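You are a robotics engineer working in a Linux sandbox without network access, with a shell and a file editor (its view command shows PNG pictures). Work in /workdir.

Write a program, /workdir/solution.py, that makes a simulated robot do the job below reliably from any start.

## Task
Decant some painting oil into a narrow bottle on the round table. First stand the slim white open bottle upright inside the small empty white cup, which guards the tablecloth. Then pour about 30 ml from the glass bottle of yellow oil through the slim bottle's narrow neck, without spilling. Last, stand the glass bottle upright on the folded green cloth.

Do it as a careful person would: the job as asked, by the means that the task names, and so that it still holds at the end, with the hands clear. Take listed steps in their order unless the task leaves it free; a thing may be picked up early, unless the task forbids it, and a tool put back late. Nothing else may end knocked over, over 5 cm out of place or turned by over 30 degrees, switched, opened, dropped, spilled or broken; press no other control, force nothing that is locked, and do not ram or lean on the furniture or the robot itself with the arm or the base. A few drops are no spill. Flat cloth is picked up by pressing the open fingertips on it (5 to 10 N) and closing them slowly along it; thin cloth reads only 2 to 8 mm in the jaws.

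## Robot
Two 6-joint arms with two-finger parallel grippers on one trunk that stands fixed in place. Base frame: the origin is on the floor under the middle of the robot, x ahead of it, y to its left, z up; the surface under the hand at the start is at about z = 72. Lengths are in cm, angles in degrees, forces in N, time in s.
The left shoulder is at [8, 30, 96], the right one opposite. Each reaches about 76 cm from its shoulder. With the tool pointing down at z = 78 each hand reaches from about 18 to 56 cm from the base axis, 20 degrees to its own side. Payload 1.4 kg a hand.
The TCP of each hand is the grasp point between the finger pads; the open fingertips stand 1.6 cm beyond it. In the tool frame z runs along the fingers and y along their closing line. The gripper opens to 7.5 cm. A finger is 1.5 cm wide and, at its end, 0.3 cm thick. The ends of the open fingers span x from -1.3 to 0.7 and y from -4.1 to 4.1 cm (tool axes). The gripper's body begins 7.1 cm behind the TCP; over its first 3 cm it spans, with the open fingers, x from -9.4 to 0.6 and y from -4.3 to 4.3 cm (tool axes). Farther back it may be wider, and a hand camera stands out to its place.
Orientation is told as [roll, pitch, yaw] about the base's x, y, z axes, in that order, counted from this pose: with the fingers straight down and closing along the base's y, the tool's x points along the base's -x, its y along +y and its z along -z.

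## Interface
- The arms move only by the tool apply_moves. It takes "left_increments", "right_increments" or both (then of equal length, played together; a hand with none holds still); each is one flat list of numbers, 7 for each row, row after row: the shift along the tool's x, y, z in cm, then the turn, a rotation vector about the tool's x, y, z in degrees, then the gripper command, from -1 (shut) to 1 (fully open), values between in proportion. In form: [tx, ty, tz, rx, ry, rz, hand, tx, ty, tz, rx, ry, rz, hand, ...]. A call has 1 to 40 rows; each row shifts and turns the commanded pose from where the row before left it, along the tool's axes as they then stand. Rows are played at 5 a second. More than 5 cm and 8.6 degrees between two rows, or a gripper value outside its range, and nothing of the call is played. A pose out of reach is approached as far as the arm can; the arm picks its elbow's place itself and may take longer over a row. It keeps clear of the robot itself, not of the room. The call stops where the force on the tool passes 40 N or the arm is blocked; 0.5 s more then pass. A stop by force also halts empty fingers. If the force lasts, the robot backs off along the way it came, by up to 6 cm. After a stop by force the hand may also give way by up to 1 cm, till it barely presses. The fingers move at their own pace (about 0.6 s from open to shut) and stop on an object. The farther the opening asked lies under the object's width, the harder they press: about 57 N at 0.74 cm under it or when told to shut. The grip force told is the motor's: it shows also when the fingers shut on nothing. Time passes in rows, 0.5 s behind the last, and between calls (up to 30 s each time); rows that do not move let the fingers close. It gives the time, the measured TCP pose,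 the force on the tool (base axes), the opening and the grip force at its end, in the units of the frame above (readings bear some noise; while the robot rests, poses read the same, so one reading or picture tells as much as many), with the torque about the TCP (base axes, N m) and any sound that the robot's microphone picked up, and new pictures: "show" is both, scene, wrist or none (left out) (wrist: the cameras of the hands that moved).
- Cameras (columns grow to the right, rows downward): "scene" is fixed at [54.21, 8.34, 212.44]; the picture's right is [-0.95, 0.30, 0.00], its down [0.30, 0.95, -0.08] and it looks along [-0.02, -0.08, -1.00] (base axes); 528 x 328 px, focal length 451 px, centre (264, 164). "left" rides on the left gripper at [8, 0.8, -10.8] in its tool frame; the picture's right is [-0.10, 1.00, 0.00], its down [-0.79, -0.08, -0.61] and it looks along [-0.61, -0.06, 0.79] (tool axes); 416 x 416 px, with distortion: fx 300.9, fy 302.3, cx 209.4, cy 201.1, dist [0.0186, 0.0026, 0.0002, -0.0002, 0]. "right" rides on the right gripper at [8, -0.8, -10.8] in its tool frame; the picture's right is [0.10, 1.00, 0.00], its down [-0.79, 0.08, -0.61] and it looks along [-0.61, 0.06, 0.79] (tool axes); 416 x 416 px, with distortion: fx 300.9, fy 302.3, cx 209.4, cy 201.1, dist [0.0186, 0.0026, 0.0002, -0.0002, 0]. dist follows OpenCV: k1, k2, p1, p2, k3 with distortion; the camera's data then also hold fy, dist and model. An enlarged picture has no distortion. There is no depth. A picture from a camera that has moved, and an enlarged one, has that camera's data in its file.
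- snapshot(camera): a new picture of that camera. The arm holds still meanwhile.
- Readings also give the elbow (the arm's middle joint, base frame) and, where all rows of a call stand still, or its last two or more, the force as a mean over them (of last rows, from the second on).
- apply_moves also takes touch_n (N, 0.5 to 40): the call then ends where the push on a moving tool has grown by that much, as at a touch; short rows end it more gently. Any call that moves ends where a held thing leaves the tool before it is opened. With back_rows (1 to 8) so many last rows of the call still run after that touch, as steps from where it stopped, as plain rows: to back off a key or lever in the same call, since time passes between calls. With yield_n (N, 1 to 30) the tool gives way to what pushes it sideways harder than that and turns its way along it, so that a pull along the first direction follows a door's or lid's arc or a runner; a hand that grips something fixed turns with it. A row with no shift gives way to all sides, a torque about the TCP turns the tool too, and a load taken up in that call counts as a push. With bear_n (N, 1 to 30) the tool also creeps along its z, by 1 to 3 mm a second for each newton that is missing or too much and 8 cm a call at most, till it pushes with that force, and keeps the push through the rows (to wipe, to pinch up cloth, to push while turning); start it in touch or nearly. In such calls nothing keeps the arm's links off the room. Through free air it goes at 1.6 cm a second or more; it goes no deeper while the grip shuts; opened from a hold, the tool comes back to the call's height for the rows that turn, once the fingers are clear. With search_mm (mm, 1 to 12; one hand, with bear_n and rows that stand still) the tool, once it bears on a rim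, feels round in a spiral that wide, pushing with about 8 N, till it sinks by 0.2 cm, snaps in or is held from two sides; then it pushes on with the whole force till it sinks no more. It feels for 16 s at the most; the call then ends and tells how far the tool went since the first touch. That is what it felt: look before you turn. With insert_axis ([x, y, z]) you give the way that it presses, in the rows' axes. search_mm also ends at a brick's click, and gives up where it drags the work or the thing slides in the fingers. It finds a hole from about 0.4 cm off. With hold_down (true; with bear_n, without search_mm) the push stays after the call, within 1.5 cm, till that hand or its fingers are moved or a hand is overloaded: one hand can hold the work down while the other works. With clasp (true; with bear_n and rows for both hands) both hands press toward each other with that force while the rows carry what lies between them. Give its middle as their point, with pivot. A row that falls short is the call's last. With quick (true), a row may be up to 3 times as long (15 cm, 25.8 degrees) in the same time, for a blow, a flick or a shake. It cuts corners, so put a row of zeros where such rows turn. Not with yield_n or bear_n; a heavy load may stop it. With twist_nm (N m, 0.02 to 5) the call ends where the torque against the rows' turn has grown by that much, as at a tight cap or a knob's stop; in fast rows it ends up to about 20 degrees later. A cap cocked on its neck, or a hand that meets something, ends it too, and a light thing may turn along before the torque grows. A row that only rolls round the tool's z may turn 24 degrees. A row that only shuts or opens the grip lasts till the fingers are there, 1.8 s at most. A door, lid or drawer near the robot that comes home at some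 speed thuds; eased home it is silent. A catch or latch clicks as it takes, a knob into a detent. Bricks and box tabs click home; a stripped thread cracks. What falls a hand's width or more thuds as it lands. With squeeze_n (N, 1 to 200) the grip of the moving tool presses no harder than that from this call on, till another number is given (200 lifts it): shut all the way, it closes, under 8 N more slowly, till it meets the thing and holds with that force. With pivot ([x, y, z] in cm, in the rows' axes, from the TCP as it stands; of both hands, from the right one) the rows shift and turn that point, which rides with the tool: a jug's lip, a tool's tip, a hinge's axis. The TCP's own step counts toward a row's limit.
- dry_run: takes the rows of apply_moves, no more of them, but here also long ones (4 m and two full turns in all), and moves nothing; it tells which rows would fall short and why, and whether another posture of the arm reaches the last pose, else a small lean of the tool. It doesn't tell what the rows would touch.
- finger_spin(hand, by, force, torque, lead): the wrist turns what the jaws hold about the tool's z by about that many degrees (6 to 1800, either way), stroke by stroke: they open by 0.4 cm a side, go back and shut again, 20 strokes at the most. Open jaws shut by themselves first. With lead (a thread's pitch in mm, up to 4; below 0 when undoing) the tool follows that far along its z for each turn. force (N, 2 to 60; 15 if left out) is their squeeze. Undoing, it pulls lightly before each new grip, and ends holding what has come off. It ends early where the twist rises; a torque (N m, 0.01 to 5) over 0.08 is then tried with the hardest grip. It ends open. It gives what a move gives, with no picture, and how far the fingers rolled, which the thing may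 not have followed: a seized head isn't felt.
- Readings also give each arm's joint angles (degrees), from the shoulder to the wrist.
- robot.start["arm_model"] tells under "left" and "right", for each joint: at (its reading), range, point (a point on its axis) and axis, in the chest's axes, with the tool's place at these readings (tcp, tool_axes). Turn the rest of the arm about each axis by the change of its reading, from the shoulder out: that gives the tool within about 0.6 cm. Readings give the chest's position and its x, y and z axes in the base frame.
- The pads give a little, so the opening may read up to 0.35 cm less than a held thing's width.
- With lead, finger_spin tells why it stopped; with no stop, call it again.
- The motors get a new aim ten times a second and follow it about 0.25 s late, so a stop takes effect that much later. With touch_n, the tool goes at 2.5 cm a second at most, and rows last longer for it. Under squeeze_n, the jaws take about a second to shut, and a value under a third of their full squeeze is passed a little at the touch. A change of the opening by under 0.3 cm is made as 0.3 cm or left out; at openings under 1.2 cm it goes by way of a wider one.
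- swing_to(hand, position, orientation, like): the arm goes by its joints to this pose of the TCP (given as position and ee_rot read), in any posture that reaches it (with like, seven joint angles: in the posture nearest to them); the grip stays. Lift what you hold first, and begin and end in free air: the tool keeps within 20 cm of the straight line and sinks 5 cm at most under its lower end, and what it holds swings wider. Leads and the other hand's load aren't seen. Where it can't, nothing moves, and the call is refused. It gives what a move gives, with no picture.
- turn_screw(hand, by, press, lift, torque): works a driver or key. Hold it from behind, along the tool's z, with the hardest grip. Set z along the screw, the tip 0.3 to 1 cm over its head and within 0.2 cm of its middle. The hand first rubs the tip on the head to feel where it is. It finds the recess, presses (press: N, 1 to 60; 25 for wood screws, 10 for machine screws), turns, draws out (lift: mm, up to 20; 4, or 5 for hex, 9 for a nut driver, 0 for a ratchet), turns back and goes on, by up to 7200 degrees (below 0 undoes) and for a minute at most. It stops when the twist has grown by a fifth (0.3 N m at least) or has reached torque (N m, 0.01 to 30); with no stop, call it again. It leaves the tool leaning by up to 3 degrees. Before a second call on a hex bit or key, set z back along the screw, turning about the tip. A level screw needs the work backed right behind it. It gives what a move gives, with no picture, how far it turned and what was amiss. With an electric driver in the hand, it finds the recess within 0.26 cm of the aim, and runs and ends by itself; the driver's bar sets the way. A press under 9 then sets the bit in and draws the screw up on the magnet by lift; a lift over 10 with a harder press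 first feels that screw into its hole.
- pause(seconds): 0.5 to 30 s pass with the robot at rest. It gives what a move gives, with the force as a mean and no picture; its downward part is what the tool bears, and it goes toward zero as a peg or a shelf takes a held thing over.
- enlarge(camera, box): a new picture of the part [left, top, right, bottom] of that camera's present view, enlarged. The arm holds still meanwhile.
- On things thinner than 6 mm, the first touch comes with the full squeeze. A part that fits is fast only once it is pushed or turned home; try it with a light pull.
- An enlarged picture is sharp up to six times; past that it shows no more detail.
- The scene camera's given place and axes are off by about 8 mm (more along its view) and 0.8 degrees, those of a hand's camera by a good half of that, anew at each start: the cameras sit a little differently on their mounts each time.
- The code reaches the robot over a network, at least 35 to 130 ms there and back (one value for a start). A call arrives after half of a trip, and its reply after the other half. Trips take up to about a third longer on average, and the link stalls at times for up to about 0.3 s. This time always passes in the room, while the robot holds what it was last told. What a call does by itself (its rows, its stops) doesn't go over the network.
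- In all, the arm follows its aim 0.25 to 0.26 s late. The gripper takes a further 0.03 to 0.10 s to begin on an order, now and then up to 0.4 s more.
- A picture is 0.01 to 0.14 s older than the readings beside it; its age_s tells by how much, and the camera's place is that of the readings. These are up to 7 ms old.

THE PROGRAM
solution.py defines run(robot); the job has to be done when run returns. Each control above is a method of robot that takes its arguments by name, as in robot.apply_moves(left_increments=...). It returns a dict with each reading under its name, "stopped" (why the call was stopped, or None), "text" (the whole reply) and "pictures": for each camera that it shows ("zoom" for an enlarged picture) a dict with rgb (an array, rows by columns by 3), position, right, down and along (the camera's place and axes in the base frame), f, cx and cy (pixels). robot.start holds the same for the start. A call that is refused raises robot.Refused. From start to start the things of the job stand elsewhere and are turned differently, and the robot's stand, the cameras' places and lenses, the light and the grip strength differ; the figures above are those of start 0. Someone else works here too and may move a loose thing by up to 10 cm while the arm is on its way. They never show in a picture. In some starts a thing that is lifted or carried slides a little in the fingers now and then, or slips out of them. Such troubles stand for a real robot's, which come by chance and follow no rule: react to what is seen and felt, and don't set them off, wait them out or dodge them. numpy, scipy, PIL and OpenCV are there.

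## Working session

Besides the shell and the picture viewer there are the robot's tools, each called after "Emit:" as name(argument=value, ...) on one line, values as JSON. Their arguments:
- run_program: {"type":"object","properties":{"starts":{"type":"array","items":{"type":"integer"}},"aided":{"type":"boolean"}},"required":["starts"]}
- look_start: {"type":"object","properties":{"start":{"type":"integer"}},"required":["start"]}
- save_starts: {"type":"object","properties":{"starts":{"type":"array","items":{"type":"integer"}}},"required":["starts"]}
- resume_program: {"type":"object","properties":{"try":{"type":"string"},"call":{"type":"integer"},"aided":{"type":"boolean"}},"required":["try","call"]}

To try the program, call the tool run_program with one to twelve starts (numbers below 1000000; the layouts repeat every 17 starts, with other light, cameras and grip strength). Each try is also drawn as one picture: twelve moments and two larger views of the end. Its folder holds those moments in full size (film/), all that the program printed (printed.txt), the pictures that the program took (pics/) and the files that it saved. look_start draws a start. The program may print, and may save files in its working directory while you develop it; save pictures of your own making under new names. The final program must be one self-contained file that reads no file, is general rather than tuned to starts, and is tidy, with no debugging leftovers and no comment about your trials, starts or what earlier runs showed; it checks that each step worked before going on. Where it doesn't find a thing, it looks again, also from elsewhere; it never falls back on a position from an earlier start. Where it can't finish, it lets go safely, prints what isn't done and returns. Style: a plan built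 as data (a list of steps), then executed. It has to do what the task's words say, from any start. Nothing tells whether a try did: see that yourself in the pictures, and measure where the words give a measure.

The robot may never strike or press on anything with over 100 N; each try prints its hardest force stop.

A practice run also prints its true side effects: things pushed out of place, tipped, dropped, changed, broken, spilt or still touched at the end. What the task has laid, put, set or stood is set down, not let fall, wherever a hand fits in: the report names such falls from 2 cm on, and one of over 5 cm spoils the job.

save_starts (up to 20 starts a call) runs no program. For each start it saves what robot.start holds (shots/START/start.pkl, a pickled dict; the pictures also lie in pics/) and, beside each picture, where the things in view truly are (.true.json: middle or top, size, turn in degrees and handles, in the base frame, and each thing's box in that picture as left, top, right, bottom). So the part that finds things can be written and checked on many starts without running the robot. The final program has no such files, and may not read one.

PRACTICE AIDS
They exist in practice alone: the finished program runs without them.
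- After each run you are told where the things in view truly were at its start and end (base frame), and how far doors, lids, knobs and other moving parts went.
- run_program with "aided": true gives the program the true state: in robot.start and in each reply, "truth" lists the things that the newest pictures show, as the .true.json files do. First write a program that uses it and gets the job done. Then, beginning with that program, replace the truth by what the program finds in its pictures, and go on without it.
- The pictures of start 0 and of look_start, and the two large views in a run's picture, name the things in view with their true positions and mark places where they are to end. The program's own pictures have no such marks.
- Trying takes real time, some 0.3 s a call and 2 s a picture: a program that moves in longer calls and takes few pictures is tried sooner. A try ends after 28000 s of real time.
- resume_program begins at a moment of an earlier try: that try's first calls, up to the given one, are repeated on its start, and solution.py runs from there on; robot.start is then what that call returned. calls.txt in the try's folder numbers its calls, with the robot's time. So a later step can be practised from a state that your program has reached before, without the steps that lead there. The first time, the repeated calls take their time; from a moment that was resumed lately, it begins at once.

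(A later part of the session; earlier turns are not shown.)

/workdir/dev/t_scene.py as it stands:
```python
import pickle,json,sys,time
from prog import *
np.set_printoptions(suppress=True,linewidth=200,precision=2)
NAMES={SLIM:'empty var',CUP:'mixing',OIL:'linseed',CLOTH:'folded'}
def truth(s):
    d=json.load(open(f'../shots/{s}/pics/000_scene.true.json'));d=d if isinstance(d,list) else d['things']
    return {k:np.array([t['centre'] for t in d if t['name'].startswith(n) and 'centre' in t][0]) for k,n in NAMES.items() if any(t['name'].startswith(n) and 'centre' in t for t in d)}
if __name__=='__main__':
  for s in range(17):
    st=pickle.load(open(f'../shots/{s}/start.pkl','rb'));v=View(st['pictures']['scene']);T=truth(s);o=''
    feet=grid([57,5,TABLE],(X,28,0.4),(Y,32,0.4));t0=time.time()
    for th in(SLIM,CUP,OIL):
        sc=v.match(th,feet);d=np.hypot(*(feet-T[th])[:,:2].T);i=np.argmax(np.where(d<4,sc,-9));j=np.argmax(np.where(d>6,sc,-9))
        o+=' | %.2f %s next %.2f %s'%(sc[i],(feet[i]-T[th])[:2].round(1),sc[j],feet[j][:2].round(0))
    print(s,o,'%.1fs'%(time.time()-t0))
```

```bash
cd /workdir/dev; cat parts/f_pour.py parts/g_job.py
```

```text
# ---------------------------------------------------------------- pouring

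BORE_HEIGHTS = np.arange(0.375, OIL_HEIGHT, 0.05)
BORE_RADII = np.interp(BORE_HEIGHTS, (8.55, 10.02, 11.87), (2.74, 2.47, 1.14))


def volume_below(tilt, level):
    """The oil in the tilted bottle when its surface lies level cm above the collar's middle."""
    depth = np.clip((level - (BORE_HEIGHTS - COLLAR_HEIGHT) * cos(tilt)) / sin(tilt) / BORE_RADII, -1, 1)
    return 0.05 * np.sum(BORE_RADII ** 2 * (np.pi - np.arccos(depth) + depth * np.sqrt(1 - depth ** 2)))


def brim(tilt):
    """The level at which oil reaches the lip."""
    return (OIL_HEIGHT - COLLAR_HEIGHT) * cos(tilt) - BORE_RADII[-1] * sin(tilt)


def tilt_for(volume, head):
    """The tilt at which this much oil stands head cm above the lip."""
    tilts = np.arange(110, 30, -2.0)
    return float(np.interp(volume, [volume_below(t, brim(t) + head) for t in tilts], tilts))


def lip_of(bottle):
    axis = bottle.R[:, 2]
    return bottle.at(OIL_HEIGHT) + 1.2 * unit(axis * axis[2] - UP)


class Pour:
    """The oil bottle over the slim one. The pouring hand's camera keeps the lip over the mouth;
    the other hand's camera reads the oil's level on the bottle's shoulder."""

    GAP, SHORT = 1.2, 0.45                  # the lip's place: above the mouth, and short of its middle
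    DROOP, HOVER = 0.7, 2.6                 # the loaded hand lies lower than it reads; it arrives this high
    STILL, TRICKLE, STREAM = -0.15, 0.3, 0.95       # heights of the oil above the lip

    def __init__(self, table, arm, watcher):
        self.table, self.arm, self.watcher = table, arm, watcher
        height = table.origins[OIL][2] + CUP_FLOOR + SLIM_HEIGHT + self.DROOP
        self.mouth = np.array([*table.places[SLIM][:2], height])
        self.course, self.twist, self.first_tilt = table.choose(arm, self._stances(), "pour", spare=(SLIM,))
        self.tilt, self.rise = self.first_tilt, self.HOVER
        self.overview = self.collar_offset = self.full = None
        self.poured = 0.0

    def _stances(self):
        for course, twist, first in product(range(110, 200, 5), range(-5, 36, 5), (52, 58, 64)):
            poses = [self._hand_pose(course, twist, tilt, rise) for tilt, rise in ((first, self.HOVER), (70, 2), (90, 0))]
            yield abs(twist - 5) / 80 + abs(course - 150) / 150 + (first - 52) / 40, poses, (course, twist, first)

    def _hand_pose(self, course, twist, tilt, rise):
        """The bottle's top points toward the heading course, the hand beside it and raised by twist."""
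        bottle = Pose(R=turn(course * UP) @ turn(tilt * Y) @ turn((90 + twist) * UP))
        lip = self.mouth + (self.GAP + rise) * UP - self.SHORT * heading(course)
        return bottle.moved(lip - lip_of(bottle)) @ self.arm.grasp.inverse()

    def post_watcher(self):
        """Set the other hand's camera a little below the oil's surface, looking at the bottle's shoulder."""
        def options():
            target = self.table.places[SLIM] + (SLIM_HEIGHT - 0.3) * UP - 2.5 * heading(self.course)
            pouring = self.arm.spheres(self.arm.joints(self._hand_pose(self.course, self.twist, 80, 0)))
            for angle, distance in product(range(25, 71, 5), (27, 29, 31, 34)):
                pose = self.watcher.aiming(target + distance * heading(self.course - angle), target, -5)
                body = self.watcher.spheres(self.watcher.joints(pose))
                gap = (cdist(body[:, :3], pouring[:, :3]) - body[:, 3:] - pouring[:, 3]).min()
                yield abs(angle - 50) / 40 + abs(distance - 29) / 20 + max(0, 7 - gap) / 2, [pose], pose

        self.table.travel(self.watcher, self.table.choose(self.watcher, options(), "watch"))

    def approach(self):
        self.overview = self.watcher.view()
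        self.table.travel(self.arm, self._hand_pose(self.course, self.twist, self.tilt, self.rise))
        try:
            self.aim(2.4)
        except Trouble:
            self.tip(self.tilt, self.HOVER / 2)
            self.aim(3.0)

    def tip(self, tilt, rise=0.0, swing=1.5):
        """Turn the bottle about its lip, which ends rise cm above its pouring place."""
        n = int(max(abs(tilt - self.tilt) / swing, abs(rise - self.rise) / 0.5)) + 1
        steps = np.linspace((self.tilt, self.rise), (tilt, rise), n + 1)[1:]
        self.arm.follow([self.arm.joints(self._hand_pose(self.course, self.twist, *step)) for step in steps])
        self.tilt, self.rise = tilt, rise

    def aim(self, half=0.6):
        """Find collar and mouth anew; returns how far, sideways, the lip is from its place."""
        view = self.arm.view()
        track_collar(self.arm, view)
        expected = Pose(self.mouth - SLIM_HEIGHT * UP)
        neck = view.locate(NECK, expected, self.mouth, (half, half, half, 3), *box(half, half, max(0.15, half / 14)))
        self.mouth = neck.seen.at(SLIM_HEIGHT)
        return apart(lip_of(self.arm.load), self.mouth - self.SHORT * heading(self.course))

    def gauge(self):
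        """The volume of the oil in the bottle."""
        half, offset = 0.8, self.collar_offset
        if offset is None:
            half, offset = 2.0, self.table.places[SLIM] + SLIM_HEIGHT * UP - self.mouth
        view = self.watcher.view(self.overview.frame(self.arm.load.at(10.5) + offset, 5.5))
        expected, self.collar_offset = self.arm.load.moved(offset), None
        bottle = view.locate(BAND, expected, expected.at(COLLAR_HEIGHT), (0.3, 0.3, 0.5, 2),
                             (view.axes[0], half, 0.06), (view.axes[1], half, 0.06)).seen
        self.collar_offset = bottle.at(COLLAR_HEIGHT) - self.arm.load.at(COLLAR_HEIGHT)
        return volume_below(self.arm.load.tilt, oil_level(view, bottle))

    def measure(self):
        """Tilt on and come down until the oil stands just below the lip; returns its volume as read on the way."""
        volumes = []
        for _ in range(16):
            volumes.append(self.gauge())
            ahead = tilt_for(max(volumes[-2:]), self.STILL) - self.tilt
            if ahead < 0.6 and self.rise == 0 and len(volumes) > 2 and np.std(volumes[-3:]) < 3:
                return float(np.median(volumes[-4:]))
            step = min(ahead, 5, max(ahead / 2, 1.5))
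            self.tip(self.tilt + step, min(self.rise, 0.15 * max(0.0, ahead - step - 2)))
            self.aim(1.0)
        raise Trouble("the oil's level makes no sense")

    def centre(self):
        for _ in range(6):
            if self.aim(1.0) < 0.25:
                return
            self.tip(self.tilt)
        raise Trouble("the lip does not come over the mouth")

    def stream(self, amount):
        """Tilt on slowly until this much has left the bottle, or the lip is off its place."""
        left, flow = self.full - self.poured, 0.0
        for _ in range(45):
            pace = 0.0 if self.poured + 2.5 * flow > amount else 0.6 if self.poured > 3 else 1.0
            onward = max(self.tilt + pace, min(self.tilt + 2.5, tilt_for(left, self.TRICKLE)))
            self.tip(min(onward, tilt_for(left, self.STREAM)))
            if self.aim() > 0.65:
                return
            gone = float(np.clip(left - self.gauge(), -3, 7))
            left, flow, self.poured = left - gone, (flow + gone) / 2, self.poured + gone
            if self.poured + flow / 2 > amount:
                return

    def run(self, dose):
        """Let a thin stream run, tilt back to measure at rest, and top up if need be."""
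        self.full = self.measure()
        for _ in range(6):
            self.centre()
            try:
                self.stream(dose)
            except Trouble as trouble:
                print(f"pouring is broken off: {trouble}")
                if not self.arm.held:
                    raise
            self.tip(max(self.first_tilt, tilt_for(self.full - self.poured, self.STILL) - 6), swing=2.5)
            self.table.link.call("pause", seconds=1.5)
            self.poured = self.full - self.measure()
            if self.poured > dose - 3.5:
                return
        raise Trouble("the oil does not run")

    def withdraw(self):
        self.tip(min(self.tilt, self.first_tilt), self.HOVER + 1, swing=2.5)


def track_collar(arm, view):
    """Follow the oil bottle as it slides in the fingers, by its collar."""
    load = arm.load
    x, y, z = load.R.T
    for spread, axes in (((0.5, 0.5, 0.5, 0.5), box(0.6, 0.6, 0.15)),
                         ((1, 1, 1, 5), ((x, 2, 0.15), (y, 1, 0.15), (z, 3, 0.3)))):
        with suppress(Trouble):
            seen, _, quality = view.locate(COLLAR, load, arm.pose.p, spread, *axes)
            slide = np.linalg.norm(seen.at(COLLAR_HEIGHT) - load.at(COLLAR_HEIGHT))
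            if slide < 0.3 or quality > 0.7:
                if slide > 0.12:
                    arm.hold_at(seen)
                return
    raise Trouble("the oil bottle's collar is not clear to see")


def oil_level(view, bottle):
    """The height over the collar's middle of the sharp line on the shoulder that has amber below it."""
    axis = bottle.R[:, 2]
    side, up = unit(np.cross(UP, axis)), unit(UP - axis * axis[2])
    side *= np.sign(side @ (view.eye - bottle.p))
    shoulder = (BORE_HEIGHTS > 7.8) & (BORE_HEIGHTS < 11.5)
    h, r, levels = BORE_HEIGHTS[shoulder], BORE_RADII[shoulder], np.arange(-4.8, 1.0, 0.01)
    high = (levels[:, None] - (h - COLLAR_HEIGHT) * axis[2]) / up[2]
    wide = np.sqrt(np.maximum(r ** 2 - high ** 2, 0))
    line = bottle.p + h[:, None] * axis + high[..., None] * up + wide[..., None] * side
    lines = line + np.linspace(-0.04, 0.04, 5)[:, None, None, None] * (h - h.mean())[:, None] * UP
    warm, red = (np.nan_to_num(view.sample(view.maps[colour], lines)) for colour in ("warm", "red"))

    def fall(strip, rows):
        return (np.roll(strip, rows, 1) - np.roll(strip, -rows, 1)) * (wide > 0.3)

    amber, edge = ramp(warm, 0, 0.14), np.tanh((fall(red, 5) / 0.06) ** 2)
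    sharp = np.tanh(2 * fall(amber, 5)) + 1.5 * edge * (1 - np.roll(edge, 12, 1))
    oil_below = fall(ndimage.uniform_filter1d(amber, 70, 1), 35)
    scores = (sharp.mean(-1) * np.maximum(oil_below.mean(-1), 0)).max(0)
    if scores.max() < 0.2:
        raise Trouble("the oil's surface is not to be seen")
    return levels[scores.argmax()]


# ---------------------------------------------------------------- the job

def front_grasps(arm, point):
    """Fingers pointing away from the shoulder and slanting down, the camera below them."""
    for swerve, pitch in product(range(-40, 41, 10), range(45, 81, 5)):
        R = hand_axes(bearing(point - arm.base) + swerve, pitch)
        yield abs(swerve) / 100 + (pitch - 45) / 80, Pose(point, R)


def side_grasps(arm, point):
    """Fingers pointing to the robot's left and slanting down, the camera over the bottle's mouth."""
    for yaw, slant in product(range(50, 141, 2), (42, 36, 48)):
        yield abs(slant - 42) / 20 + abs(yaw - 90) / 200, Pose(point, hand_axes(yaw + 180, slant - 90))


def holds_to_pour(arm):
    """Whether the held bottle's mouth points to the camera's side of the hand."""
    return arm.grasp.R[0, 2] > 0


def spots_around(place, radius):
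    """Pairs of a penalty and a place to set something down."""
    return [(0.0, place)] + [(0.3, place + radius * heading(angle)) for angle in range(0, 360, 60)]


def track_slim(arm, view):
    """Follow the slim bottle as it turns in the fingers, by its flanks."""
    flanks = view.fit(SLIM_FLANKS, arm.load, arm.pose.p, (0.3, 0.3, 0.1, 6), 0.7)
    if flanks.quality > 0.6 and np.linalg.norm(flanks.seen.p - arm.load.p) > 0.7:
        arm.hold_at(flanks.seen)


class Job(Table):
    """The steps of the job, and what has been done of it."""

    def __init__(self, robot):
        super().__init__(robot)
        self.origins, self.stood, self.poured = {}, set(), 0.0
        self.upset = self.clear = False

    def pick(self, arm, thing, grasps, lift):
        """Close in on a thing with a look at each stage, grip it and lift it."""
        def choose(reluctance):
            options = ((penalty + reluctance * pose.angle_to(arm.pose),
                        [backed(pose, 10), backed(pose, 5), pose, pose.moved(lift * UP)], pose)
                       for penalty, pose in grasps(arm, self.places[thing] + thing.grip_height * UP))
            return self.choose(arm, options, f"take the {thing.name}", spare=(thing,))

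        self.inspect(arm, thing)
        grasp = choose(0)
        for _ in range(4):
            self.travel(arm, backed(grasp, 10))
            arm.level_by(self.sight(arm, thing, 3.0, 1.5, 2.5).seen)
            grasp = choose(1 / 30)
            if grasp.angle_to(arm.pose) < 10 and np.linalg.norm(backed(grasp, 10).p - arm.pose.p) < 3:
                break
        else:
            raise Trouble(f"the hand does not line up with the {thing.name}")
        grasp = grasp.moved(-self.places[thing])
        for distance, doubt in ((5, (1.5, 0.25, 1.0)), (0, (1.0, 0.2, 0.3))):
            arm.line(backed(grasp, distance).moved(self.places[thing]))
            arm.level_by(self.sight(arm, thing, *doubt).seen)
        self.anchor(thing)
        arm.line(grasp.moved(self.places[thing]))
        arm.close_on(thing, Pose(self.places[thing]))
        self.origins[thing] = self.places.pop(thing)
        arm.line(arm.pose_at(arm.aim).moved(lift * UP), stride=0.8)

    def carry_to(self, arm, spots, height, spare=()):
        """Bring the held thing upright to height above one of the spots (penalty, foot), turned as suits the arm."""
        def options():
            for (penalty, foot), yaw in product(spots, range(0, 360, 4)):
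                pose = Pose(foot, turn(yaw * UP)) @ arm.grasp.inverse()
                crosswise = abs(bearing(pose.R[:, 2]) - bearing(foot - arm.base))
                swing = np.abs(arm.joints(pose) - arm.aim).max()
                yield penalty + crosswise / 100 + max(0, swing - 90) / 30, [pose.moved(height * UP), pose.moved(3 * UP)], pose

        pose = self.choose(arm, options(), f"set the {arm.held.name} down", spare)
        self.travel(arm, pose.moved(height * UP))

    def let_go(self, arm):
        self.places[arm.held] = arm.load.p
        arm.release()
        arm.back_off()

    def put_back(self, arm):
        origin = self.origins[arm.held]
        if arm.held is OIL and not holds_to_pour(arm):
            spots = list(self.free_spots(origin + 13 * heading(bearing(arm.base - origin))))
        else:
            spots = [(0.0, origin), *self.free_spots(origin)]
        self.carry_to(arm, spots, 6)
        arm.lower(arm.load.p[2] - TABLE - 2.5 * arm.slid)
        self.let_go(arm)

    def poor_holds(self):
        return [arm for arm in self.arms if arm.slid or arm.held is OIL and not holds_to_pour(arm)]

    def change_hold(self):
        self.put_back(self.poor_holds()[0])

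    def pick_slim(self):
        self.pick(self.left, SLIM, front_grasps, 11.0)

    def lower_slim(self):
        arm = self.left
        self.inspect(arm, CUP, 28, 38, 10)
        track_slim(arm, arm.view())
        floor = self.places[CUP] + CUP_FLOOR * UP
        self.carry_to(arm, [(0, floor)], 9.5, spare=(CUP,))
        arm.line(arm.pose_at(arm.aim).moved(-5.5 * UP), 0.6)
        for _ in range(4):
            view = arm.view()
            track_slim(arm, view)
            cup = view.locate(RIM, Pose(self.places[CUP]), arm.pose.p, (1, 1, 0.6, 0.5), *box(2, 1.2, 0.2))
            self.places[CUP] = cup.place
            miss = (cup.place - arm.load.p) * [1, 1, 0]
            if np.linalg.norm(miss) < 0.45:
                break
            arm.line(arm.pose_at(arm.aim).moved(miss), 0.4)
        else:
            raise Trouble("the slim bottle does not line up with the cup")
        self.anchor(CUP)
        arm.lower(arm.load.p[2] - cup.place[2] - CUP_FLOOR)
        self.nested = True
        self.let_go(arm)

    def check_slim(self, arm):
        """See that the slim bottle stands upright in the cup."""
        view = arm.view()
        cup = self.sight(arm, CUP, 4, view=view)
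        expected = Pose(cup.seen.at(CUP_FLOOR), cup.seen.R)
        bottle = view.locate(NECK, expected, expected.p, (0.7, 0.7, 0.2, 2), *box(1.5, 0, 0.3)).seen
        self.places[SLIM] = cup.place + (bottle.p - cup.seen.p) @ cup.seen.R
        if (cup.seen.inverse() @ bottle).tilt > 7:
            raise Trouble("the slim bottle leans in the cup")

    def confirm_slim(self):
        for distance, rise in ((29, 28), (33, 40), (33, 18)):
            self.take_viewpoint(self.left, self.places[CUP] + 8 * UP, distance, rise, 5, subject=(CUP, SLIM))
            try:
                self.check_slim(self.left)
            except Trouble as trouble:
                print(f"looking again: {trouble}")
                continue
            self.stood.add(SLIM)
            return
        self.nested = False
        self.unsure.add(SLIM)
        raise Trouble("the slim bottle does not stand in the cup")

    def pick_oil(self):
        """Take the oil bottle from the side; if it stands too far off for that, from the front, to bring it nearer."""
        self.park(self.left)
        try:
            self.pick(self.right, OIL, side_grasps, 7.0)
        except OutOfReach:
            self.pick(self.right, OIL, front_grasps, 7.0)
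        if not self.poor_holds():
            track_collar(self.right, self.right.view())

    def pour(self):
        self.watch()
        for _ in range(2):
            pour = Pour(self, self.right, self.left)
            pour.post_watcher()
            self.left.level_by(self.sight(self.left, CUP, 4).seen)
        pour = Pour(self, self.right, self.left)
        pour.approach()
        try:
            pour.run(DOSE - self.poured)
        finally:
            self.poured += pour.poured
            if self.right.held:
                pour.withdraw()

    def check_cloth(self):
        """See, past the hand, that no green has turned to bare tablecloth around the cloth, nor the reverse."""
        points = grid(self.places[CLOTH] - self.offset, (X, 18, 1), (Y, 18, 1))
        then, now = (view.sample(view.maps["green"], points) for view in (self.views[CLOTH], self.scene()))
        if np.sum(then * now < -0.6) > 25:
            self.unsure.add(CLOTH)
            raise Trouble("the green cloth has been moved")

    def stand_oil(self):
        arm = self.right
        self.watch()
        top = self.places[CLOTH] + CLOTH.height * UP
        self.carry_to(arm, spots_around(top + 0.7 * heading(bearing(self.CENTRE - top)), 2.0), 7)
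        self.check_cloth()
        track_collar(arm, arm.view())
        arm.lower(arm.load.p[2] - TABLE - CLOTH.height)
        self.check_cloth()
        self.let_go(arm)
        if self.sight(arm, OIL, 2, 2).seen.tilt > 12:
            raise Trouble("the oil bottle does not stand upright")
        self.stood.add(OIL)

    def clear_hands(self):
        for arm in self.arms:
            if not arm.held:
                self.park(arm)
        self.clear = True

    def regroup(self):
        """After a setback: free the fingers, lift what is held and clear the view."""
        if OIL not in self.stood:
            self.stood.discard(SLIM)
        for arm in self.arms:
            if not arm.held and arm.grip == SHUT:
                arm.release()
            if arm.held:
                clearance = TABLE + 9 - arm.load.p[2]
                if clearance > 0:
                    arm.line(arm.pose_at(arm.aim).moved(clearance * UP), 0.8)
                self.carry_to(arm, spots_around(arm.base * [0, 0.7, 0] + [37, 0, TABLE], 4.0), 12)
            else:
                if arm.pose.p[2] < TABLE + 16:
                    arm.back_off()
                self.park(arm)
        self.upset = False

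    def give_up(self):
        for arm in self.arms:
            for act in (self.put_back,) * bool(arm.held) + (self.park,):
                try:
                    act(arm)
                except (Trouble, self.link.robot.Refused) as trouble:
                    print(f"the {arm.side} hand stays where it is: {trouble}")
                    break


class Step(NamedTuple):
    name: str
    act: Callable
    done: Callable


PLAN = [
    Step("free the hands after a setback", Job.regroup, lambda job: not job.upset),
    Step("find the things", Job.survey, lambda job: not job.missing()),
    Step("set a bottle down to take it anew", Job.change_hold, lambda job: not job.poor_holds()),
    Step("pick up the slim bottle", Job.pick_slim, lambda job: job.left.held is SLIM or job.nested),
    Step("stand the slim bottle in the cup", Job.lower_slim, lambda job: job.nested),
    Step("see that it stands upright", Job.confirm_slim, lambda job: SLIM in job.stood),
    Step("pick up the oil bottle", Job.pick_oil, lambda job: job.right.held is OIL or OIL in job.stood),
    Step("pour 30 ml into the slim bottle", Job.pour, lambda job: job.poured > DOSE - 4),
    Step("stand the oil bottle on the cloth", Job.stand_oil, lambda job: OIL in job.stood),
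    Step("take the hands clear", Job.clear_hands, lambda job: job.clear),
]


def run(robot):
    """Work at the first step of the plan that is not done, until all are or one keeps failing."""
    job, setbacks = Job(robot), Counter()
    while open_steps := [step for step in PLAN if not step.done(job)]:
        step = open_steps[0]
        if setbacks[step] >= 5:
            job.give_up()
            print("not done:", "; ".join(step.name for step in open_steps))
            return
        print(step.name)
        try:
            step.act(job)
        except (Trouble, robot.Refused) as trouble:
            print(f"setback: {trouble}")
            setbacks[step] += 1
            job.upset = True
    print(f"done, with about {job.poured:.0f} ml poured")
```

```bash
cd /workdir/dev; cat harness.py; cat brief.py; cat stub.py; cat e8.py; cat build.sh; cat ed.py
```

```text
"""Runs prog.run with logging: trace.txt (text), trace.pkl (pictures and arguments), ov/*.png (overlays)."""
import pickle,os,sys,time,traceback
import prog
from prog import *
from draw import overlay
np.set_printoptions(suppress=True,linewidth=220,precision=2)
NAMES={SLIM:'empty var',CUP:'mixing',OIL:'linseed',CLOTH:'folded',NECK:'empty var',COLLAR:'linseed',BAND:'linseed',RIM:'mixing'}
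class Proxy:
    Refused=None
    def __init__(s,r):
        s.r=r;s.start=r.start;s.Refused=r.Refused;s.truth={};s.n=0;s.clock=0;s.note(r.start)
    def note(s,rep):
        s.clock=rep.get('clock',s.clock)
        for t in rep.get('truth') or []:
            if 'centre' in t and t['name'].startswith(tuple(NAMES.values())):
                o=s.truth.get(t['name']);s.truth[t['name']]=t
                held=[a.held for a in ARMS if a.held]
                if o and not any(t['name'].startswith(NAMES[h]) for h in held):
                    d=np.subtract(t['centre'],o['centre'])
                    if np.linalg.norm(d)>0.5 or abs(t.get('tilt',0)-o.get('tilt',0))>3: log('MOVED',t['name'],np.array(o['centre']),'->',np.array(t['centre']),'tilt',t.get('tilt'))
    def T(s,th):
        t=[t for k,t in s.truth.items() if k.startswith(NAMES.get(th,'?'))];return t[0] if t else None
    def __getattr__(s,k):
        f=getattr(s.r,k)
        def g(**kw):
            rep=f(**kw);s.n+=1;s.note(rep)
            if k not in KEYS: KEYS.add(k);log('KEYS',k,'right_position' in rep,'left_position' in rep,rep.get('right_ee_rot'))
            extra=[l for l in rep['text'].split('\n') if any(w in l for w in('reach','stopped','sound','heard','thud'))]
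            if extra: log('   TEXT',*extra)
            return rep
        return g
KEYS=set();SC=[];LAST=[None];HELD=set();LOG=[];REC=[];ARMS=[];P=None
def log(*a): LOG.append('%d t%.0f '%((P.n,P.clock) if P else (0,0))+' '.join(('%.2f'%x if isinstance(x,float) else str(x)) for x in a))
def wrap(cls,name):
    def deco(f):
        old=getattr(cls,name);setattr(cls,name,lambda *a,**k:f(old,*a,**k))
    return deco
DONE=False
def install():
    @wrap(View,'__init__')
    def _(old,s,picture,correction=Pose()):
        old(s,picture,correction);LAST[0]=s;s.pic=picture;s.corr=correction;s.n=P.n;s.marks=[];REC.append(dict(n=P.n,pic=picture,corr=(correction.p,correction.R),marks=s.marks,truth=dict(P.truth)))
    @wrap(View,'fit')
    def _(old,s,*a,**k):
        s.lastfit=old(s,*a,**k);s.fits=getattr(s,'fits',[])+[s.lastfit];return s.lastfit
    @wrap(View,'match')
    def _(old,s,*a,**k):
        r=old(s,*a,**k);s.lastscore=r.max();return r
    @wrap(View,'locate')
    def _(old,s,thing,expected,pivot,spread,*axes):
        s.fits=[];f=None
        try: f=old(s,thing,expected,pivot,spread,*axes);return f
        finally:
            f=f or max(s.fits,key=lambda x:x.quality);key=[k for k,v in vars(prog).items() if v is thing][0]
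            s.marks.append(dict(thing=key,expected=(expected.p,expected.R),pivot=pivot,spread=spread,axes=axes,seen=(f.seen.p,f.seen.R),q=f.quality,score=s.lastscore))
            t=P.T(thing);tr=''
            if t and thing in(SLIM,CUP,OIL,RIM): tr='true-place %s'%(np.array([*t['centre'][:2],t['foot_top_z'][0]])-f.place)
            log('  see',key,'sc',float(s.lastscore),'q',float(f.quality),'(%s)'%' '.join('%.2f'%x.quality for x in s.fits),'d',f.place-expected.p,'lean',turn_vector(f.seen.R@expected.R.T).round(1),tr)
    @wrap(Arm,'__init__')
    def _(old,s,*a):
        old(s,*a);ARMS.append(s);log('mount',s.side,s.mount.p)
    @wrap(Arm,'follow')
    def _(old,s,path,learn=True):
        try: return old(s,path,learn)
        finally: log(s.side[0],len(path),'at',s.pose.p.round(1),'err',s.pose.p-s.pose_at(path[-1]).p,'dq',(s.joints(s.pose)-path[-1]).round(1),'sl %.0f'%s.slack(path[-1]),'op',s.opening,*(('T',np.array(P.T(s.held)['centre']),P.T(s.held).get('tilt')) if s.held and P.T(s.held) else ()))
    @wrap(Arm,'_play')
    def _(old,s,commands,**k):
        try: return old(s,commands,**k)
        finally:
            if s.held is OIL and s.mass:
                c=commands[-1];r=s.link.readings
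                log('  GAP %.1f cm %.1f'%(c.angle_to(s.reading),np.linalg.norm(c.p-s.reading.p)),'lead %.1f'%c.angle_to(s.chain(s.aim)[1]),'q',(s.joints(c@s.bend)-s.joints(s.pose)).round(1),'sag',s._sag(s.aim).round(1),'trim',s.trim[0,1:4].round(1),s.trim[1,1:4].round(1),'F',r['right_ft_force'])
    @wrap(Arm,'close_on')
    def _(old,s,*a):
        try: return old(s,*a)
        finally: log('GRIP',s.opening,s.grasp and s.grasp.inverse().p,'bend',turn_vector(s.bend.R))
    def where(s):
        return ['%s %s%s'%(t.name[:4],s.places[t][:2].round(1),'e%s'%(np.array(P.T(t)['centre'][:2])-s.places[t][:2]).round(1) if P.T(t) else '') for t in s.loose() if t in s.places]
    @wrap(Table,'_search')
    def _(old,s,view,thing,*a):
        r=old(s,view,thing,*a);SC.append('%.2f'%r[0]);view.marks.append(dict(spot=r[1]-a[1],name=[k for k,v in vars(prog).items() if v is thing][0]));return r
    for nm in('survey','watch'):
        @wrap(Table,nm)
        def _(old,s,nm=nm):
            SC.clear()
            try: old(s)
            finally: log(nm,*SC,*where(s))
    prog.PLAN[1]=prog.PLAN[1]._replace(act=Table.survey)
    @wrap(Job,'check_cloth')
    def _(old,s):
        try: old(s)
        finally:
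            pts=grid(s.places[CLOTH]-s.offset,(X,18,1),(Y,18,1));a,b=(v.sample(v.maps['green'],pts) for v in (s.views[CLOTH],LAST[0]))
            log('CLOTH changed',int(np.sum(a*b<-0.6)),'green',int(np.sum(b>0.5)),'true',P.T(CLOTH) and np.subtract(P.T(CLOTH)['centre'],P.T(OIL)['centre']));LAST[0].marks.append(dict(spot=s.places[CLOTH]-s.offset,name='CLOTH'))
    @wrap(Arm,'view')
    def _(old,s,frame=None):
        v=old(s,frame);t=s.held and P.T(s.held)
        if t and frame is None:
            h=(s.load.inverse()@np.array(t['centre']))-s.held.height/2*UP;log('  inhand true-own',h,'tilt',t['tilt'],'own %.0f'%s.load.tilt)
        return v
    oldt=prog.track_slim
    def ts(arm,view):
        E=arm.load;oldt(arm,view);f=view.lastfit;log('  flanks q',float(f.quality),'foot',(f.seen.p-E.p)@E.R,'d',(f.place-E.p)@E.R)
    prog.track_slim=ts
    @wrap(Arm,'hold_at')
    def _(old,s,pose):
        g=s.grasp;old(s,pose)
        if g is not None and s.held in HELD:
            d=s.grasp.inverse().p-g.inverse().p
            if np.linalg.norm(d)>0.3 or g.angle_to(s.grasp)>2: log('SLID',s.held.name,d,float(g.angle_to(s.grasp)))
        HELD.add(s.held)
    @wrap(Pour,'aim')
    def _(old,s,*a):
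        r=old(s,*a);B=s.arm.load;F=turn(s.course*UP);t,m=P.T(OIL),P.T(SLIM);tr=''
        if t and m:
            Bt=Pose(R=turn(bearing(B.R[:,2])*UP)@turn(t['tilt']*Y));Bt=Bt.moved(np.array(t['centre'])-Bt.at(7.15));tr='true %s tilt %s'%((lip_of(Bt)-m['centre']-7.5*UP)@F,t['tilt'])
        log('AIM gap',(lip_of(B)-s.mouth)@F,'tilt %.1f'%B.tilt,'mouth',s.mouth,tr);return r
    oldl=prog.oil_level
    def lvl(view,b):
        r=oldl(view,b);view.marks.append(dict(level=r,bottle=(b.p,b.R)));return r
    prog.oil_level=lvl
    @wrap(Pour,'gauge')
    def _(old,s):
        r=old(s);t=s.arm.load.tilt;L=LAST[0].marks[-1]['level'];log('GAUGE tilt %.1f level %.2f head %.2f V %.1f'%(t,L,L-brim(t),r),'off',s.collar_offset,'poured %.1f'%(s.full-r) if s.full else '');return r
    @wrap(Pour,'approach')
    def _(old,s):
        log('STANCE',s.course,s.twist,s.first_tilt,'watch',s.watcher.pose@s.watcher.lens-s.table.places[SLIM]-15*UP);return old(s)
    prog.print=lambda *a:(log('##',*a),print(*a) if ':' in a[0] or a[0].startswith('done') else 0)
def run(robot):
    global P,DONE
    P=Proxy(robot);LOG.clear();REC.clear();ARMS.clear();HELD.clear()
    if not DONE:
        install();DONE=True
        if os.path.exists('/workdir/dev/extra.py'): exec(open('/workdir/dev/extra.py').read(),globals())
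    try: prog.run(P)
    except Exception: log(traceback.format_exc());print(traceback.format_exc()[-300:])
    finally:
        open('trace.txt','w').write('\n'.join(LOG)+'\n');pickle.dump(REC,open('trace.pkl','wb'))
"""brief.py RUN...: the gist of traces."""
import sys,glob,re
import numpy as np
np.set_printoptions(suppress=True,precision=2,linewidth=200)
def nums(s): return [float(x) for x in re.findall(r'-?\d+\.?\d*',s)]
for run in sys.argv[1:]:
  for f in sorted(glob.glob(f'/workdir/runs/{run}*/trace.txt'),key=lambda f:nums(f)):
    L=open(f).read().split('\n');print('=====',f.split('/')[-2],*[l for l in L if re.match(r'\d+ t\d+',l)][-1].split()[:2],*[' '.join(l.split()[3:6]) for l in L if 'STANCE' in l],'grips',*['%.2f@%.1f'%(nums(l)[2],nums(l)[5]) for l in L if 'GRIP' in l and len(nums(l))>8])
    G=[];A=[];Q={};head=-9;first=None
    for l in L:
        if any(k in l for k in('MOVED','TEXT','Error','SLID','CLOTH ch')) or ('##' in l and ':' in l): print('  ',l[:170])
        m=re.search(r'see (\w+) sc ([\d.]+) q ([\d.]+)',l)
        if m: Q.setdefault(m[1],[]).append((float(m[3]),float(m[2]),l.split()[0]))
        if 'GAUGE' in l and l[0].isdigit():
            G.append(nums(l[l.index('tilt'):]))
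            if G[-1][2]>0.15 and last: A.append(last)
        if 'AIM' in l and 'true' in l and l[0].isdigit():
            v=nums(l[l.index('gap'):]);last=v[:4]+v[7:11];first=first or last
    print('   q',' '.join('%s %.2f@%s/%.2f'%(k,min(v)[0],min(v)[2],min(x[1] for x in v)) for k,v in Q.items()))
    g=np.array([nums(l[l.index(' q ['):])[:6] for l in L if ' GAP ' in l and l[0].isdigit()])
    if len(g): print('   rest j4 max %.1f norm max %.1f mean %.1f'%(np.abs(g[:,3]).max(),np.linalg.norm(g,axis=1).max(),np.linalg.norm(g,axis=1).mean()))
    if G: print('   V',' '.join('%.0f:%.0f'%(x[0],x[3]) for x in G),'maxhead %.2f'%max(x[2] for x in G))
    if A:
        a=np.array(A);print('   gap',a[:,4:7].mean(0),'min',a[:,4:7].min(0),'max',a[:,4:7].max(0),'true-own',(a[:,4:8]-a[:,:4]).mean(0),'first',np.array(first[4:7]))
import sys
sys.path.insert(0,'/workdir/dev')
from harness import run
import pickle,prog
from prog import *
np.set_printoptions(suppress=True,linewidth=220,precision=2)
class Lab:
    def __init__(s,robot,gap):
        st=pickle.load(open('/workdir/shots/0/start.pkl','rb'))
        class R: start=st
        s.link=Link(R);s.a=a=Arm(s.link,'right');s.link.robot=robot;s.link.readings.update(robot.start);a.grip=SHUT
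        s.c=s.q+gap;a.command=a.chain(s.c)[1]
    @property
    def q(s): return s.a.joints(s.a.reading)
    def ftgap(s):
        a,q,r=s.a,s.q,s.link.readings;F,T=np.array(r['right_ft_force']),np.array(r['right_ft_torque']);tau=[]
        for d in np.eye(6)/2:
            A,B=a.chain(q+d)[1],a.chain(q-d)[1];tau.append(F@np.degrees(A.p-B.p)/100+T@turn_vector(A.R@B.R.T))
        return -np.degrees(np.array(tau)/a.STIFFNESS)
    def raw(s,cs,tag='',quiet=False,**kw):
        a=s.a;rows=[];p0=a.reading.p;t0=s.link.readings['clock']
        for c in cs:
            pose=a.chain(c)[1];st,a.command=a.command.inverse()@pose,pose;rows+=[*st.p,*turn_vector(st.R),-1.0]
        s.c=np.array(cs[-1]);r=s.link.call('apply_moves',right_increments=[float(x) for x in rows],show='none',**kw)
        if not quiet or r['stopped']:
            print(tag,'dt %.1f gap %.2f ang %.1f mv %.2f'%(r['clock']-t0,np.linalg.norm(a.command.p-a.reading.p),a.command.angle_to(a.reading),np.linalg.norm(a.reading.p-p0)),(s.c-s.q).round(1)[1:],'|F| %.1f'%np.linalg.norm(r['right_ft_force']),(r['stopped'] or '')[28:60])
        return r['stopped']
    def resync(s,off=0):
        s.link.call('pause',seconds=1.0);s.c=s.q+s.ftgap()+off;s.a.command=s.a.chain(s.c)[1];print('resync',(s.c-s.q).round(1))
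    def goto(s,q0):
        """from above, so that friction bears the load"""
        up=q0+[0,-2.6,-2.1,-5.2,0,0];n=int(np.abs(up-s.c).max()/1.0)+1;low=q0+[0,-0.5,-0.5,-3.4,0.3,0.5]
        s.raw(list(np.linspace(s.c,up+[0,-1,-1,-1,0,0],n+1)[1:])+list(np.linspace(up,low,5)),'goto')
def run(robot):
    L=Lab(robot,np.array([-0.1,-1.3,-0.8,-3.8,0.5,0.2]));print(L.q.round(1));q0=L.q+[0,-4,0,0,0,0]
    sag,fr=np.array([0,-1.6,-1.05,-4.3,.3,.5]),np.array([0,1.1,.48,.75,0,0])
    for rests in (4,1):
        print('rests',rests)
        for way in ([0,0,0,-1,0,0],[0,-1,0,0,0,0],[0,-1,0,-1,0,0],[0,-1,-1,-1,0,0],[0,1,-1,-1,0,0],[0,-1,1,-1,0,0],[0,1,1,1,0,0]):
            up=q0+sag-1.5*fr+[0,-1,-1,-1,0,0];L.raw(list(np.linspace(L.c,up,5)[1:])+list(np.linspace(up,q0+sag+fr,4))+[q0+sag+.7*fr]*3,'back',quiet=True)
            way=np.array(way);q=L.q;cs=[q+way*.3*k+sag+way*fr for k in(1,2,3,4,4)]
            if L.raw(cs+[q+way*1.2+sag+.7*fr]*rests,way[1:4]): return
#!/bin/bash
cd /workdir/dev; cat parts/*.py > prog.py
def sub(f,a,b):
    f=f if '.' in f else [p for p in __import__('glob').glob('/workdir/dev/parts/%s_*.py'%f)][0]
    s=open(f).read();assert s.count(a)==1,(f,a,s.count(a));open(f,'w').write(s.replace(a,b))
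```

```bash
cd /workdir; ls shots | tr '\n' ' '; ls shots/0 shots/0/pics; cat dev/t_arm.py | head -40; cat dev/t_harness.py; python dev/brief.py 032 2>&1 | cut -c1-260
```

```text
0 1 10 11 12 13 14 15 16 2 3 4 5 6 7 8 9 shots/0:
pics
start.pkl

shots/0/pics:
000_left.json
000_left.png
000_left.true.json
000_right.json
000_right.png
000_right.true.json
000_scene.json
000_scene.png
000_scene.true.json
import pickle,time
from prog import *
import kin
np.set_printoptions(suppress=True,linewidth=200,precision=3)
class R: start=pickle.load(open('../shots/0/start.pkl','rb'))
for h in('left','right'):
    a=Arm(R,h);k=kin.Kin(R.start,h);print(a.crook,k.bend,a.lens,a.mount.p)
    rng=np.random.default_rng(0);e=0
    for i in range(200):
        q=np.array([0,45,80,0,0,0])+rng.uniform(-1,1,6)*[40,40,50,60,80,110]
        p,Rm=k.fk(q);P=a.pose_at(q)
        if np.abs(k.ik(p,Rm)[0]-q).max()<1e-3: e=max(e,np.abs(P.p-p).max(),np.abs(P.R-Rm).max(),np.abs(a.joints(P)-q).max())
    t0=time.time()
    for i in range(200): a.joints(P)
    t1=time.time()
    for i in range(200): a.spheres(q)
    print(e,(t1-t0)/200,(time.time()-t1)/200)
from t_scene import truth
for s in range(17):
    st=pickle.load(open(f'../shots/{s}/start.pkl','rb'));v=View(st['pictures']['scene']);T=truth(s);o=''
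    feet=grid([55,3,TABLE],(X,27,0.45),(Y,38,0.45));t0=time.time()
    for th in(SLIM,CUP,OIL,CLOTH):
        sc=v.match(th,feet);d=np.hypot(*(feet-T[th])[:,:2].T);i=np.argmax(np.where(d<4,sc,-9));j=np.argmax(np.where(d>(6 if th!=CLOTH else 12),sc,-9))
        o+=' | %.2f %s next %.2f %s'%(sc[i],(feet[i]-T[th])[:2].round(1),sc[j],feet[j][:2].round(0))
    print(s,o,'%.1fs'%(time.time()-t0))
import pickle,json,os,harness
os.chdir('/tmp')
class R:
    start=pickle.load(open('/workdir/shots/0/start.pkl','rb'));Refused=KeyError
    j=json.load(open('/workdir/shots/0/pics/000_scene.true.json'));start['truth']=j if isinstance(j,list) else j['things']
    def snapshot(s,camera): return dict(s.start,text='')
    def apply_moves(s,**k): raise SystemExit(print('reached first move',harness.LOG))
harness.run(R())
===== 032_start103 136 t205 160 10 58 grips 2.92@10.4 5.69@7.0
   123 t180 CLOTH changed 0 green 201 true [ -1.3  -0.8 -14.8]
   131 t190 CLOTH changed 0 green 175 true [-1.9 -0.8 -8.2]
   q FINGERS 0.98@0/0.96 SLIM 0.86@6/0.56 CUP 0.87@34/0.79 RIM 1.00@22/0.77 NECK 0.77@66/0.13 OIL 0.66@42/0.32 COLLAR 0.80@97/0.60 BAND 0.89@92/0.76
   rest j4 max 4.6 norm max 5.0 mean 3.9
   V 58:194 63:198 67:199 69:198 71:197 72:198 75:198 76:197 76:196 77:191 78:188 79:186 80:180 80:175 80:172 80:170 80:169 71:168 73:166 75:170 76:167 maxhead 0.52
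   gap [-0.42 -0.28  1.27] min [-0.65 -0.44  0.79] max [-0.12 -0.2   1.99] true-own [ 0.04 -0.28  0.04  0.79] first [-1.94  0.71  2.35]
===== 032_start120 109 t300 165 10 52 grips 2.92@10.3 5.60@7.1
   59 t131 MOVED empty varnish bottle [56.5 16.1 79.9] -> [53.9 16.3 79.8] tilt 26
   59 t131    TEXT stopped in row 6 (right hand): the arm was blocked; the commanded pose is now the measured one
   60 t133 ## setback: stopped in row 6 (right hand): the arm was blocked; the commanded pose is now the measured one
   67 t162 ## looking again: the slim bottle's neck is not where it was expected
   69 t166 ## looking again: the slim bottle's neck is not where it was expected
   71 t172 ## looking again: the slim bottle's neck is not where it was expected
   71 t172 ## setback: the slim bottle does not stand in the cup
   79 t198 ## setback: the slim bottle is not to be seen
   84 t216 ## setback: the slim bottle is not to be seen
   89 t233 ## setback: the slim bottle is not to be seen
   94 t250 ## setback: the slim bottle is not to be seen
   99 t267 ## setback: the slim bottle is not to be seen
   109 t300 ## not done: find the things; pick up the slim bottle; stand the slim bottle in the cup; see that it stands upright; pour 30 ml into the slim bottle; stand the o
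   q FINGERS 0.96@0/0.95 SLIM 0.85@10/0.53 CUP 0.87@67/0.76 RIM 1.00@22/0.90 NECK 0.13@69/0.02 OIL 0.80@42/0.29 COLLAR 0.93@57/0.70 BAND 1.00@58/0.88
   rest j4 max 7.7 norm max 8.4 mean 3.4
   V 51:215 maxhead -1.79
===== 032_start121 166 t278 175 5 52 grips 2.91@10.1 5.70@7.2
   27 t57 ## setback: the slim bottle does not line up with the cup
   152 t249 CLOTH changed 2 green 179 true [  0.6  -1.3 -15.3]
   161 t261 CLOTH changed 2 green 161 true [ 0.3 -1.3 -8.2]
   q FINGERS 0.96@0/0.94 SLIM 0.82@8/0.47 CUP 0.88@53/0.81 RIM 0.95@41/0.84 NECK 0.77@91/0.33 OIL 0.91@61/0.53 COLLAR 0.89@131/0.65 BAND 0.89@95/0.60
   rest j4 max 4.2 norm max 4.5 mean 3.6
   V 51:192 57:191 62:191 67:192 70:191 72:190 73:188 75:189 76:187 77:186 78:183 79:180 79:177 80:173 80:171 81:170 81:165 81:164 81:163 82:160 71:165 74:162 75:161 77:161 maxhead 0.53
   gap [-0.35  0.21  1.43] min [-0.51 -0.06  1.12] max [-0.25  0.33  1.64] true-own [ 0.11  0.22  0.19 -2.09] first [ 0.89 -0.46  4.49]
```

```bash
cd /workdir; grep -n "GAP\|AIM\|TEXT\|STANCE\|^[0-9]* t[0-9]* r " runs/032_start120/trace.txt | sed -n '20,75p' | cut -c1-230
```

```text
97:65 t158   GAP 2.9 cm 1.9 lead 2.7 q [ 0.2 -1.5 -1.2  1.1  2.6  0.5] sag [ 0.  -0.6 -0.5 -0.4  2.7  0.1] trim [-0.1 -0.8  0.2] [-0.2 -0.5  0.4] F [-0.4, 1.2, -3.6]
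98:65 t158 r 66 at [ 36.8 -20.9  90.4] err [-0.2  -0.02 -0.76] dq [-0.1  1.3  0.5 -0.7  0.1 -0.4] sl 25 op 5.60 T [ 37.5 -21.1  90.2] 1
116:74 t183   GAP 2.7 cm 1.7 lead 2.9 q [ 0.3 -1.  -1.5  1.   2.4  0.4] sag [ 0.  -0.6 -0.6 -1.   2.5  0.1] trim [-0.4 -1.   0.6] [-0.8 -0.8  0.6] F [1.9, -1.2, -1.7]
117:74 t183 r 8 at [ 37.  -21.   90.9] err [-0.02 -0.06 -0.19] dq [-0.2  0.2  0.5 -1.   0.1 -0.1] sl 13 op 5.60 T [ 37.6 -21.2  90.5] 1
148:100 t278   GAP 3.1 cm 1.9 lead 2.9 q [ 0.  -1.1 -0.8  0.3  2.7  0.2] sag [ 0.  -0.9 -0.5 -0.9  2.6  0.1] trim [-0.5 -1.1  1.2] [-0.9 -1.1  0.9] F [-1.8, 0.2, -2.3]
149:100 t278 r 27 at [39.7  0.4 85.7] err [0.1  0.13 0.03] dq [ 0.2  0.1 -0.5  0.2 -0.2  0.1] sl 16 op 5.60 T [40.5 -0.6 85.2] 0
150:101 t281   GAP 3.1 cm 1.9 lead 3.0 q [ 0.1 -1.  -0.9  0.4  2.8  0.2] sag [ 0.  -0.9 -0.5 -0.9  2.6  0.1] trim [-0.6 -0.8  1.2] [-1.  -0.9  0.7] F [-2.0, -1.1, -2.7]
151:101 t281 r 7 at [39.7  0.3 80.3] err [ 0.12 -0.02  0.  ] dq [-0.  -0.  -0.1 -0.  -0.2  0.1] sl 16 op 5.60 T [40.6 -0.8 79.7] 0
152:102 t282   GAP 3.3 cm 1.9 lead 3.0 q [ 0.1 -1.1 -0.7  0.1  2.9  0.3] sag [ 0.  -0.9 -0.5 -0.9  2.6  0.1] trim [-0.6 -0.8  1.2] [-1.  -0.9  0.7] F [-4.0, 0.1, -2.1]
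153:102 t282 r 3 at [39.6  0.3 79.8] err [ 0.06  0.   -0.04] dq [ 0.   0.  -0.2  0.3 -0.3 -0.1] sl 16 op 5.60 T [40.5 -0.8 79.3] 0
154:103 t284   GAP 2.9 cm 1.6 lead 3.0 q [ 0.1 -0.9 -0.8  0.6  2.7 -0.2] sag [ 0.  -0.9 -0.5 -0.9  2.6  0.1] trim [-0.6 -0.8  1.2] [-1.  -0.9  0.7] F [0.2, -0.6, -1.8]
155:103 t284 r 2 at [39.8  0.4 79.7] err [0.23 0.1  0.2 ] dq [ 0.  -0.2 -0.2 -0.2 -0.1  0.4] sl 16 op 5.60 T [40.7 -0.7 79.2] 0
156:104 t285   GAP 2.1 cm 1.3 lead 3.0 q [ 0.2 -0.8 -0.5  0.1  1.8  0.3] sag [ 0.  -0.9 -0.5 -0.9  2.6  0.1] trim [-0.6 -0.8  1.2] [-1.  -0.9  0.7] F [-2.8, -1.0, 0.9]
157:104 t285 r 2 at [39.8  0.4 79.7] err [0.25 0.14 0.58] dq [-0.1 -0.3 -0.5  0.3  0.8 -0. ] sl 16 op 5.60 T [40.7 -0.7 79.2] 1
158:105 t287   GAP 2.1 cm 0.9 lead 3.0 q [ 0.2 -0.1 -0.5 -0.4  1.8  0.1] sag [ 0.  -0.9 -0.5 -0.9  2.6  0.1] trim [-0.6 -0.8  1.2] [-1.  -0.9  0.7] F [-3.8, -0.7, 2.5]
159:105 t287 r 3 at [39.8  0.5 79.6] err [0.24 0.19 0.95] dq [-0.  -0.9 -0.5  0.8  0.8  0.1] sl 16 op 5.60 T [40.7 -0.6 79.2] 1
160:106 t288 r 3 at [39.8  0.4 79.6] err [0.28 0.09 0.01] dq [-0.1  0.6 -0.7 -0.2  0.5 -0.1] sl 16 op 5.60 T [40.7 -0.6 79.2] 1
161:108 t293 r 9 at [40.1 -1.9 89.7] err [-0.01  0.02  0.03] dq [ 0.  -0.1  0.2 -0.4  0.  -0. ] sl 20 op 7.50
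162:109 t300 r 28 at [ 30.6 -32.9  99. ] err [-0.37  0.12 -0.03] dq [-0.1 -1.2  1.3 -0.5  0.4  0.2] sl 10 op 7.50
```

```bash
cd /workdir; awk '$1>=44 && $1<=60' runs/032_start120/trace.txt | grep -v "see \|inhand" | cut -c1-220; sed -n '55,61p' runs/032_start120/calls.txt | cut -c1-600
```

```text
45 t96 r 1 at [39.9  0.3 79.8] err [0.27 0.12 0.1 ] dq [ 0.   0.  -0.1 -0.8 -0.1  0.4] sl 13 op 7.50
46 t98 GRIP 5.60 [-0.06  0.08  7.09] bend [3.63 0.13 4.46]
47 t101   GAP 2.8 cm 1.1 lead 2.4 q [ 0.2  0.1 -0.7 -0.8  2.4  0.1] sag [ 0.  -0.9 -0.6 -1.   2.6  0.1] trim [0.  0.  0.2] [ 0.1 -0.1  0.1] F [-7.2, -1.6, -0.7]
47 t101 r 9 at [39.4  0.1 86.5] err [-0.25 -0.16 -0.14] dq [-0.  -0.1  0.4  0.4 -0.1 -0.1] sl 13 op 5.60 T [40.3 -1.1 85.9] 1
48 t101 ## pour 30 ml into the slim bottle
49 t101 watch 0.78 0.71 cup [56.2 16.6]e[-0.  -0.5] gree [ 53.9 -13.4]e[-0.2 -0.8]
50 t107 l 15 at [51.8 29.  85.7] err [-0.07 -0.02 -0.1 ] dq [-0.2 -0.1  0.2 -0.2  0.4 -0.3] sl 31 op 7.48
52 t110 l 5 at [52.  28.2 85.9] err [ 0.06 -0.02 -0.03] dq [-0.   0.3 -0.5  0.3 -0.1 -0.1] sl 28 op 7.48
53 t110 STANCE 165 10 52 watch [-10.06  25.47  -0.3 ]
55 t119   GAP 4.0 cm 2.1 lead 3.2 q [ 0.  -1.1 -0.4 -2.   1.9 -0.1] sag [ 0.  -1.2 -0.8 -2.2  1.8  0.3] trim [ 0.1 -0.2  0. ] [ 0.1 -0.2 -0.2] F [4.1, 1.4, -2.4]
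56 t126   GAP 5.9 cm 3.8 lead 5.1 q [-0.1 -1.3 -0.8 -3.8  0.5  0.2] sag [ 0.  -1.6 -1.  -3.9  0.5  0.5] trim [ 0.1 -0.2  0. ] [ 0.1 -0.2 -0.2] F [-2.6, -1.7, -2.4]
56 t126 r 57 at [63.3 14.4 88.3] err [-0.15  0.08 -0.75] dq [ 0.2  0.6 -0.   0.2 -0.3  0.2] sl 11 op 5.60 T [64.2 13.2 85.9] 52
57 t126 AIM gap [-1.83  0.74  1.78] tilt 51.4 mouth [55.62 17.18 90.1 ] true [-1.82  0.74  1.96] tilt 52
58 t126 KEYS enlarge False False None
58 t126 GAUGE tilt 51.4 level -1.31 head -1.79 V 214.8 off [ 1.18 -1.16 -2.42] 
59 t131 MOVED empty varnish bottle [56.5 16.1 79.9] -> [53.9 16.3 79.8] tilt 26
59 t131    TEXT stopped in row 6 (right hand): the arm was blocked; the commanded pose is now the measured one
59 t131   GAP 12.3 cm 8.1 lead 12.3 q [-0.1 -2.7 -1.8 -7.7  0.6  0.4] sag [ 0.  -1.6 -1.  -3.8  0.4  0.5] trim [-0.1 -0.2 -0.1] [-0.2 -0.2 -0.2] F [0.9, 0.7, -1.2]
59 t131 r 4 at [61.4 14.7 85.4] err [-1.05 -0.68 -4.33] dq [ 0.1  1.7  1.   4.  -0.4  0. ] sl 14 op 5.60 T [62.3 13.4 83.1] 54
60 t133   GAP 5.6 cm 4.3 lead 5.5 q [-0.  -1.1 -2.4 -2.2  0.5  0.6] sag [ 0.  -1.6 -1.  -4.   0.4  0.5] trim [-0.1 -0.2 -0.1] [-0.2 -0.2 -0.2] F [-7.7, -4.8, -2.3]
60 t133 r 3 at [62.1 15.4 90.6] err [-0.14 -0.07 -0.75] dq [ 0.1  0.   1.5 -1.5 -0.2 -0.3] sl 12 op 5.60 T [62.9 14.3 88.3] 53
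60 t133 ## setback: stopped in row 6 (right hand): the arm was blocked; the commanded pose is now the measured one
60 t133 ## free the hands after a setback
55 119.0 s apply_moves
56 125.6 s apply_moves
57 125.8 s snapshot
58 128.0 s enlarge
59 130.8 s apply_moves
60 132.7 s apply_moves
61 135.5 s apply_moves
```

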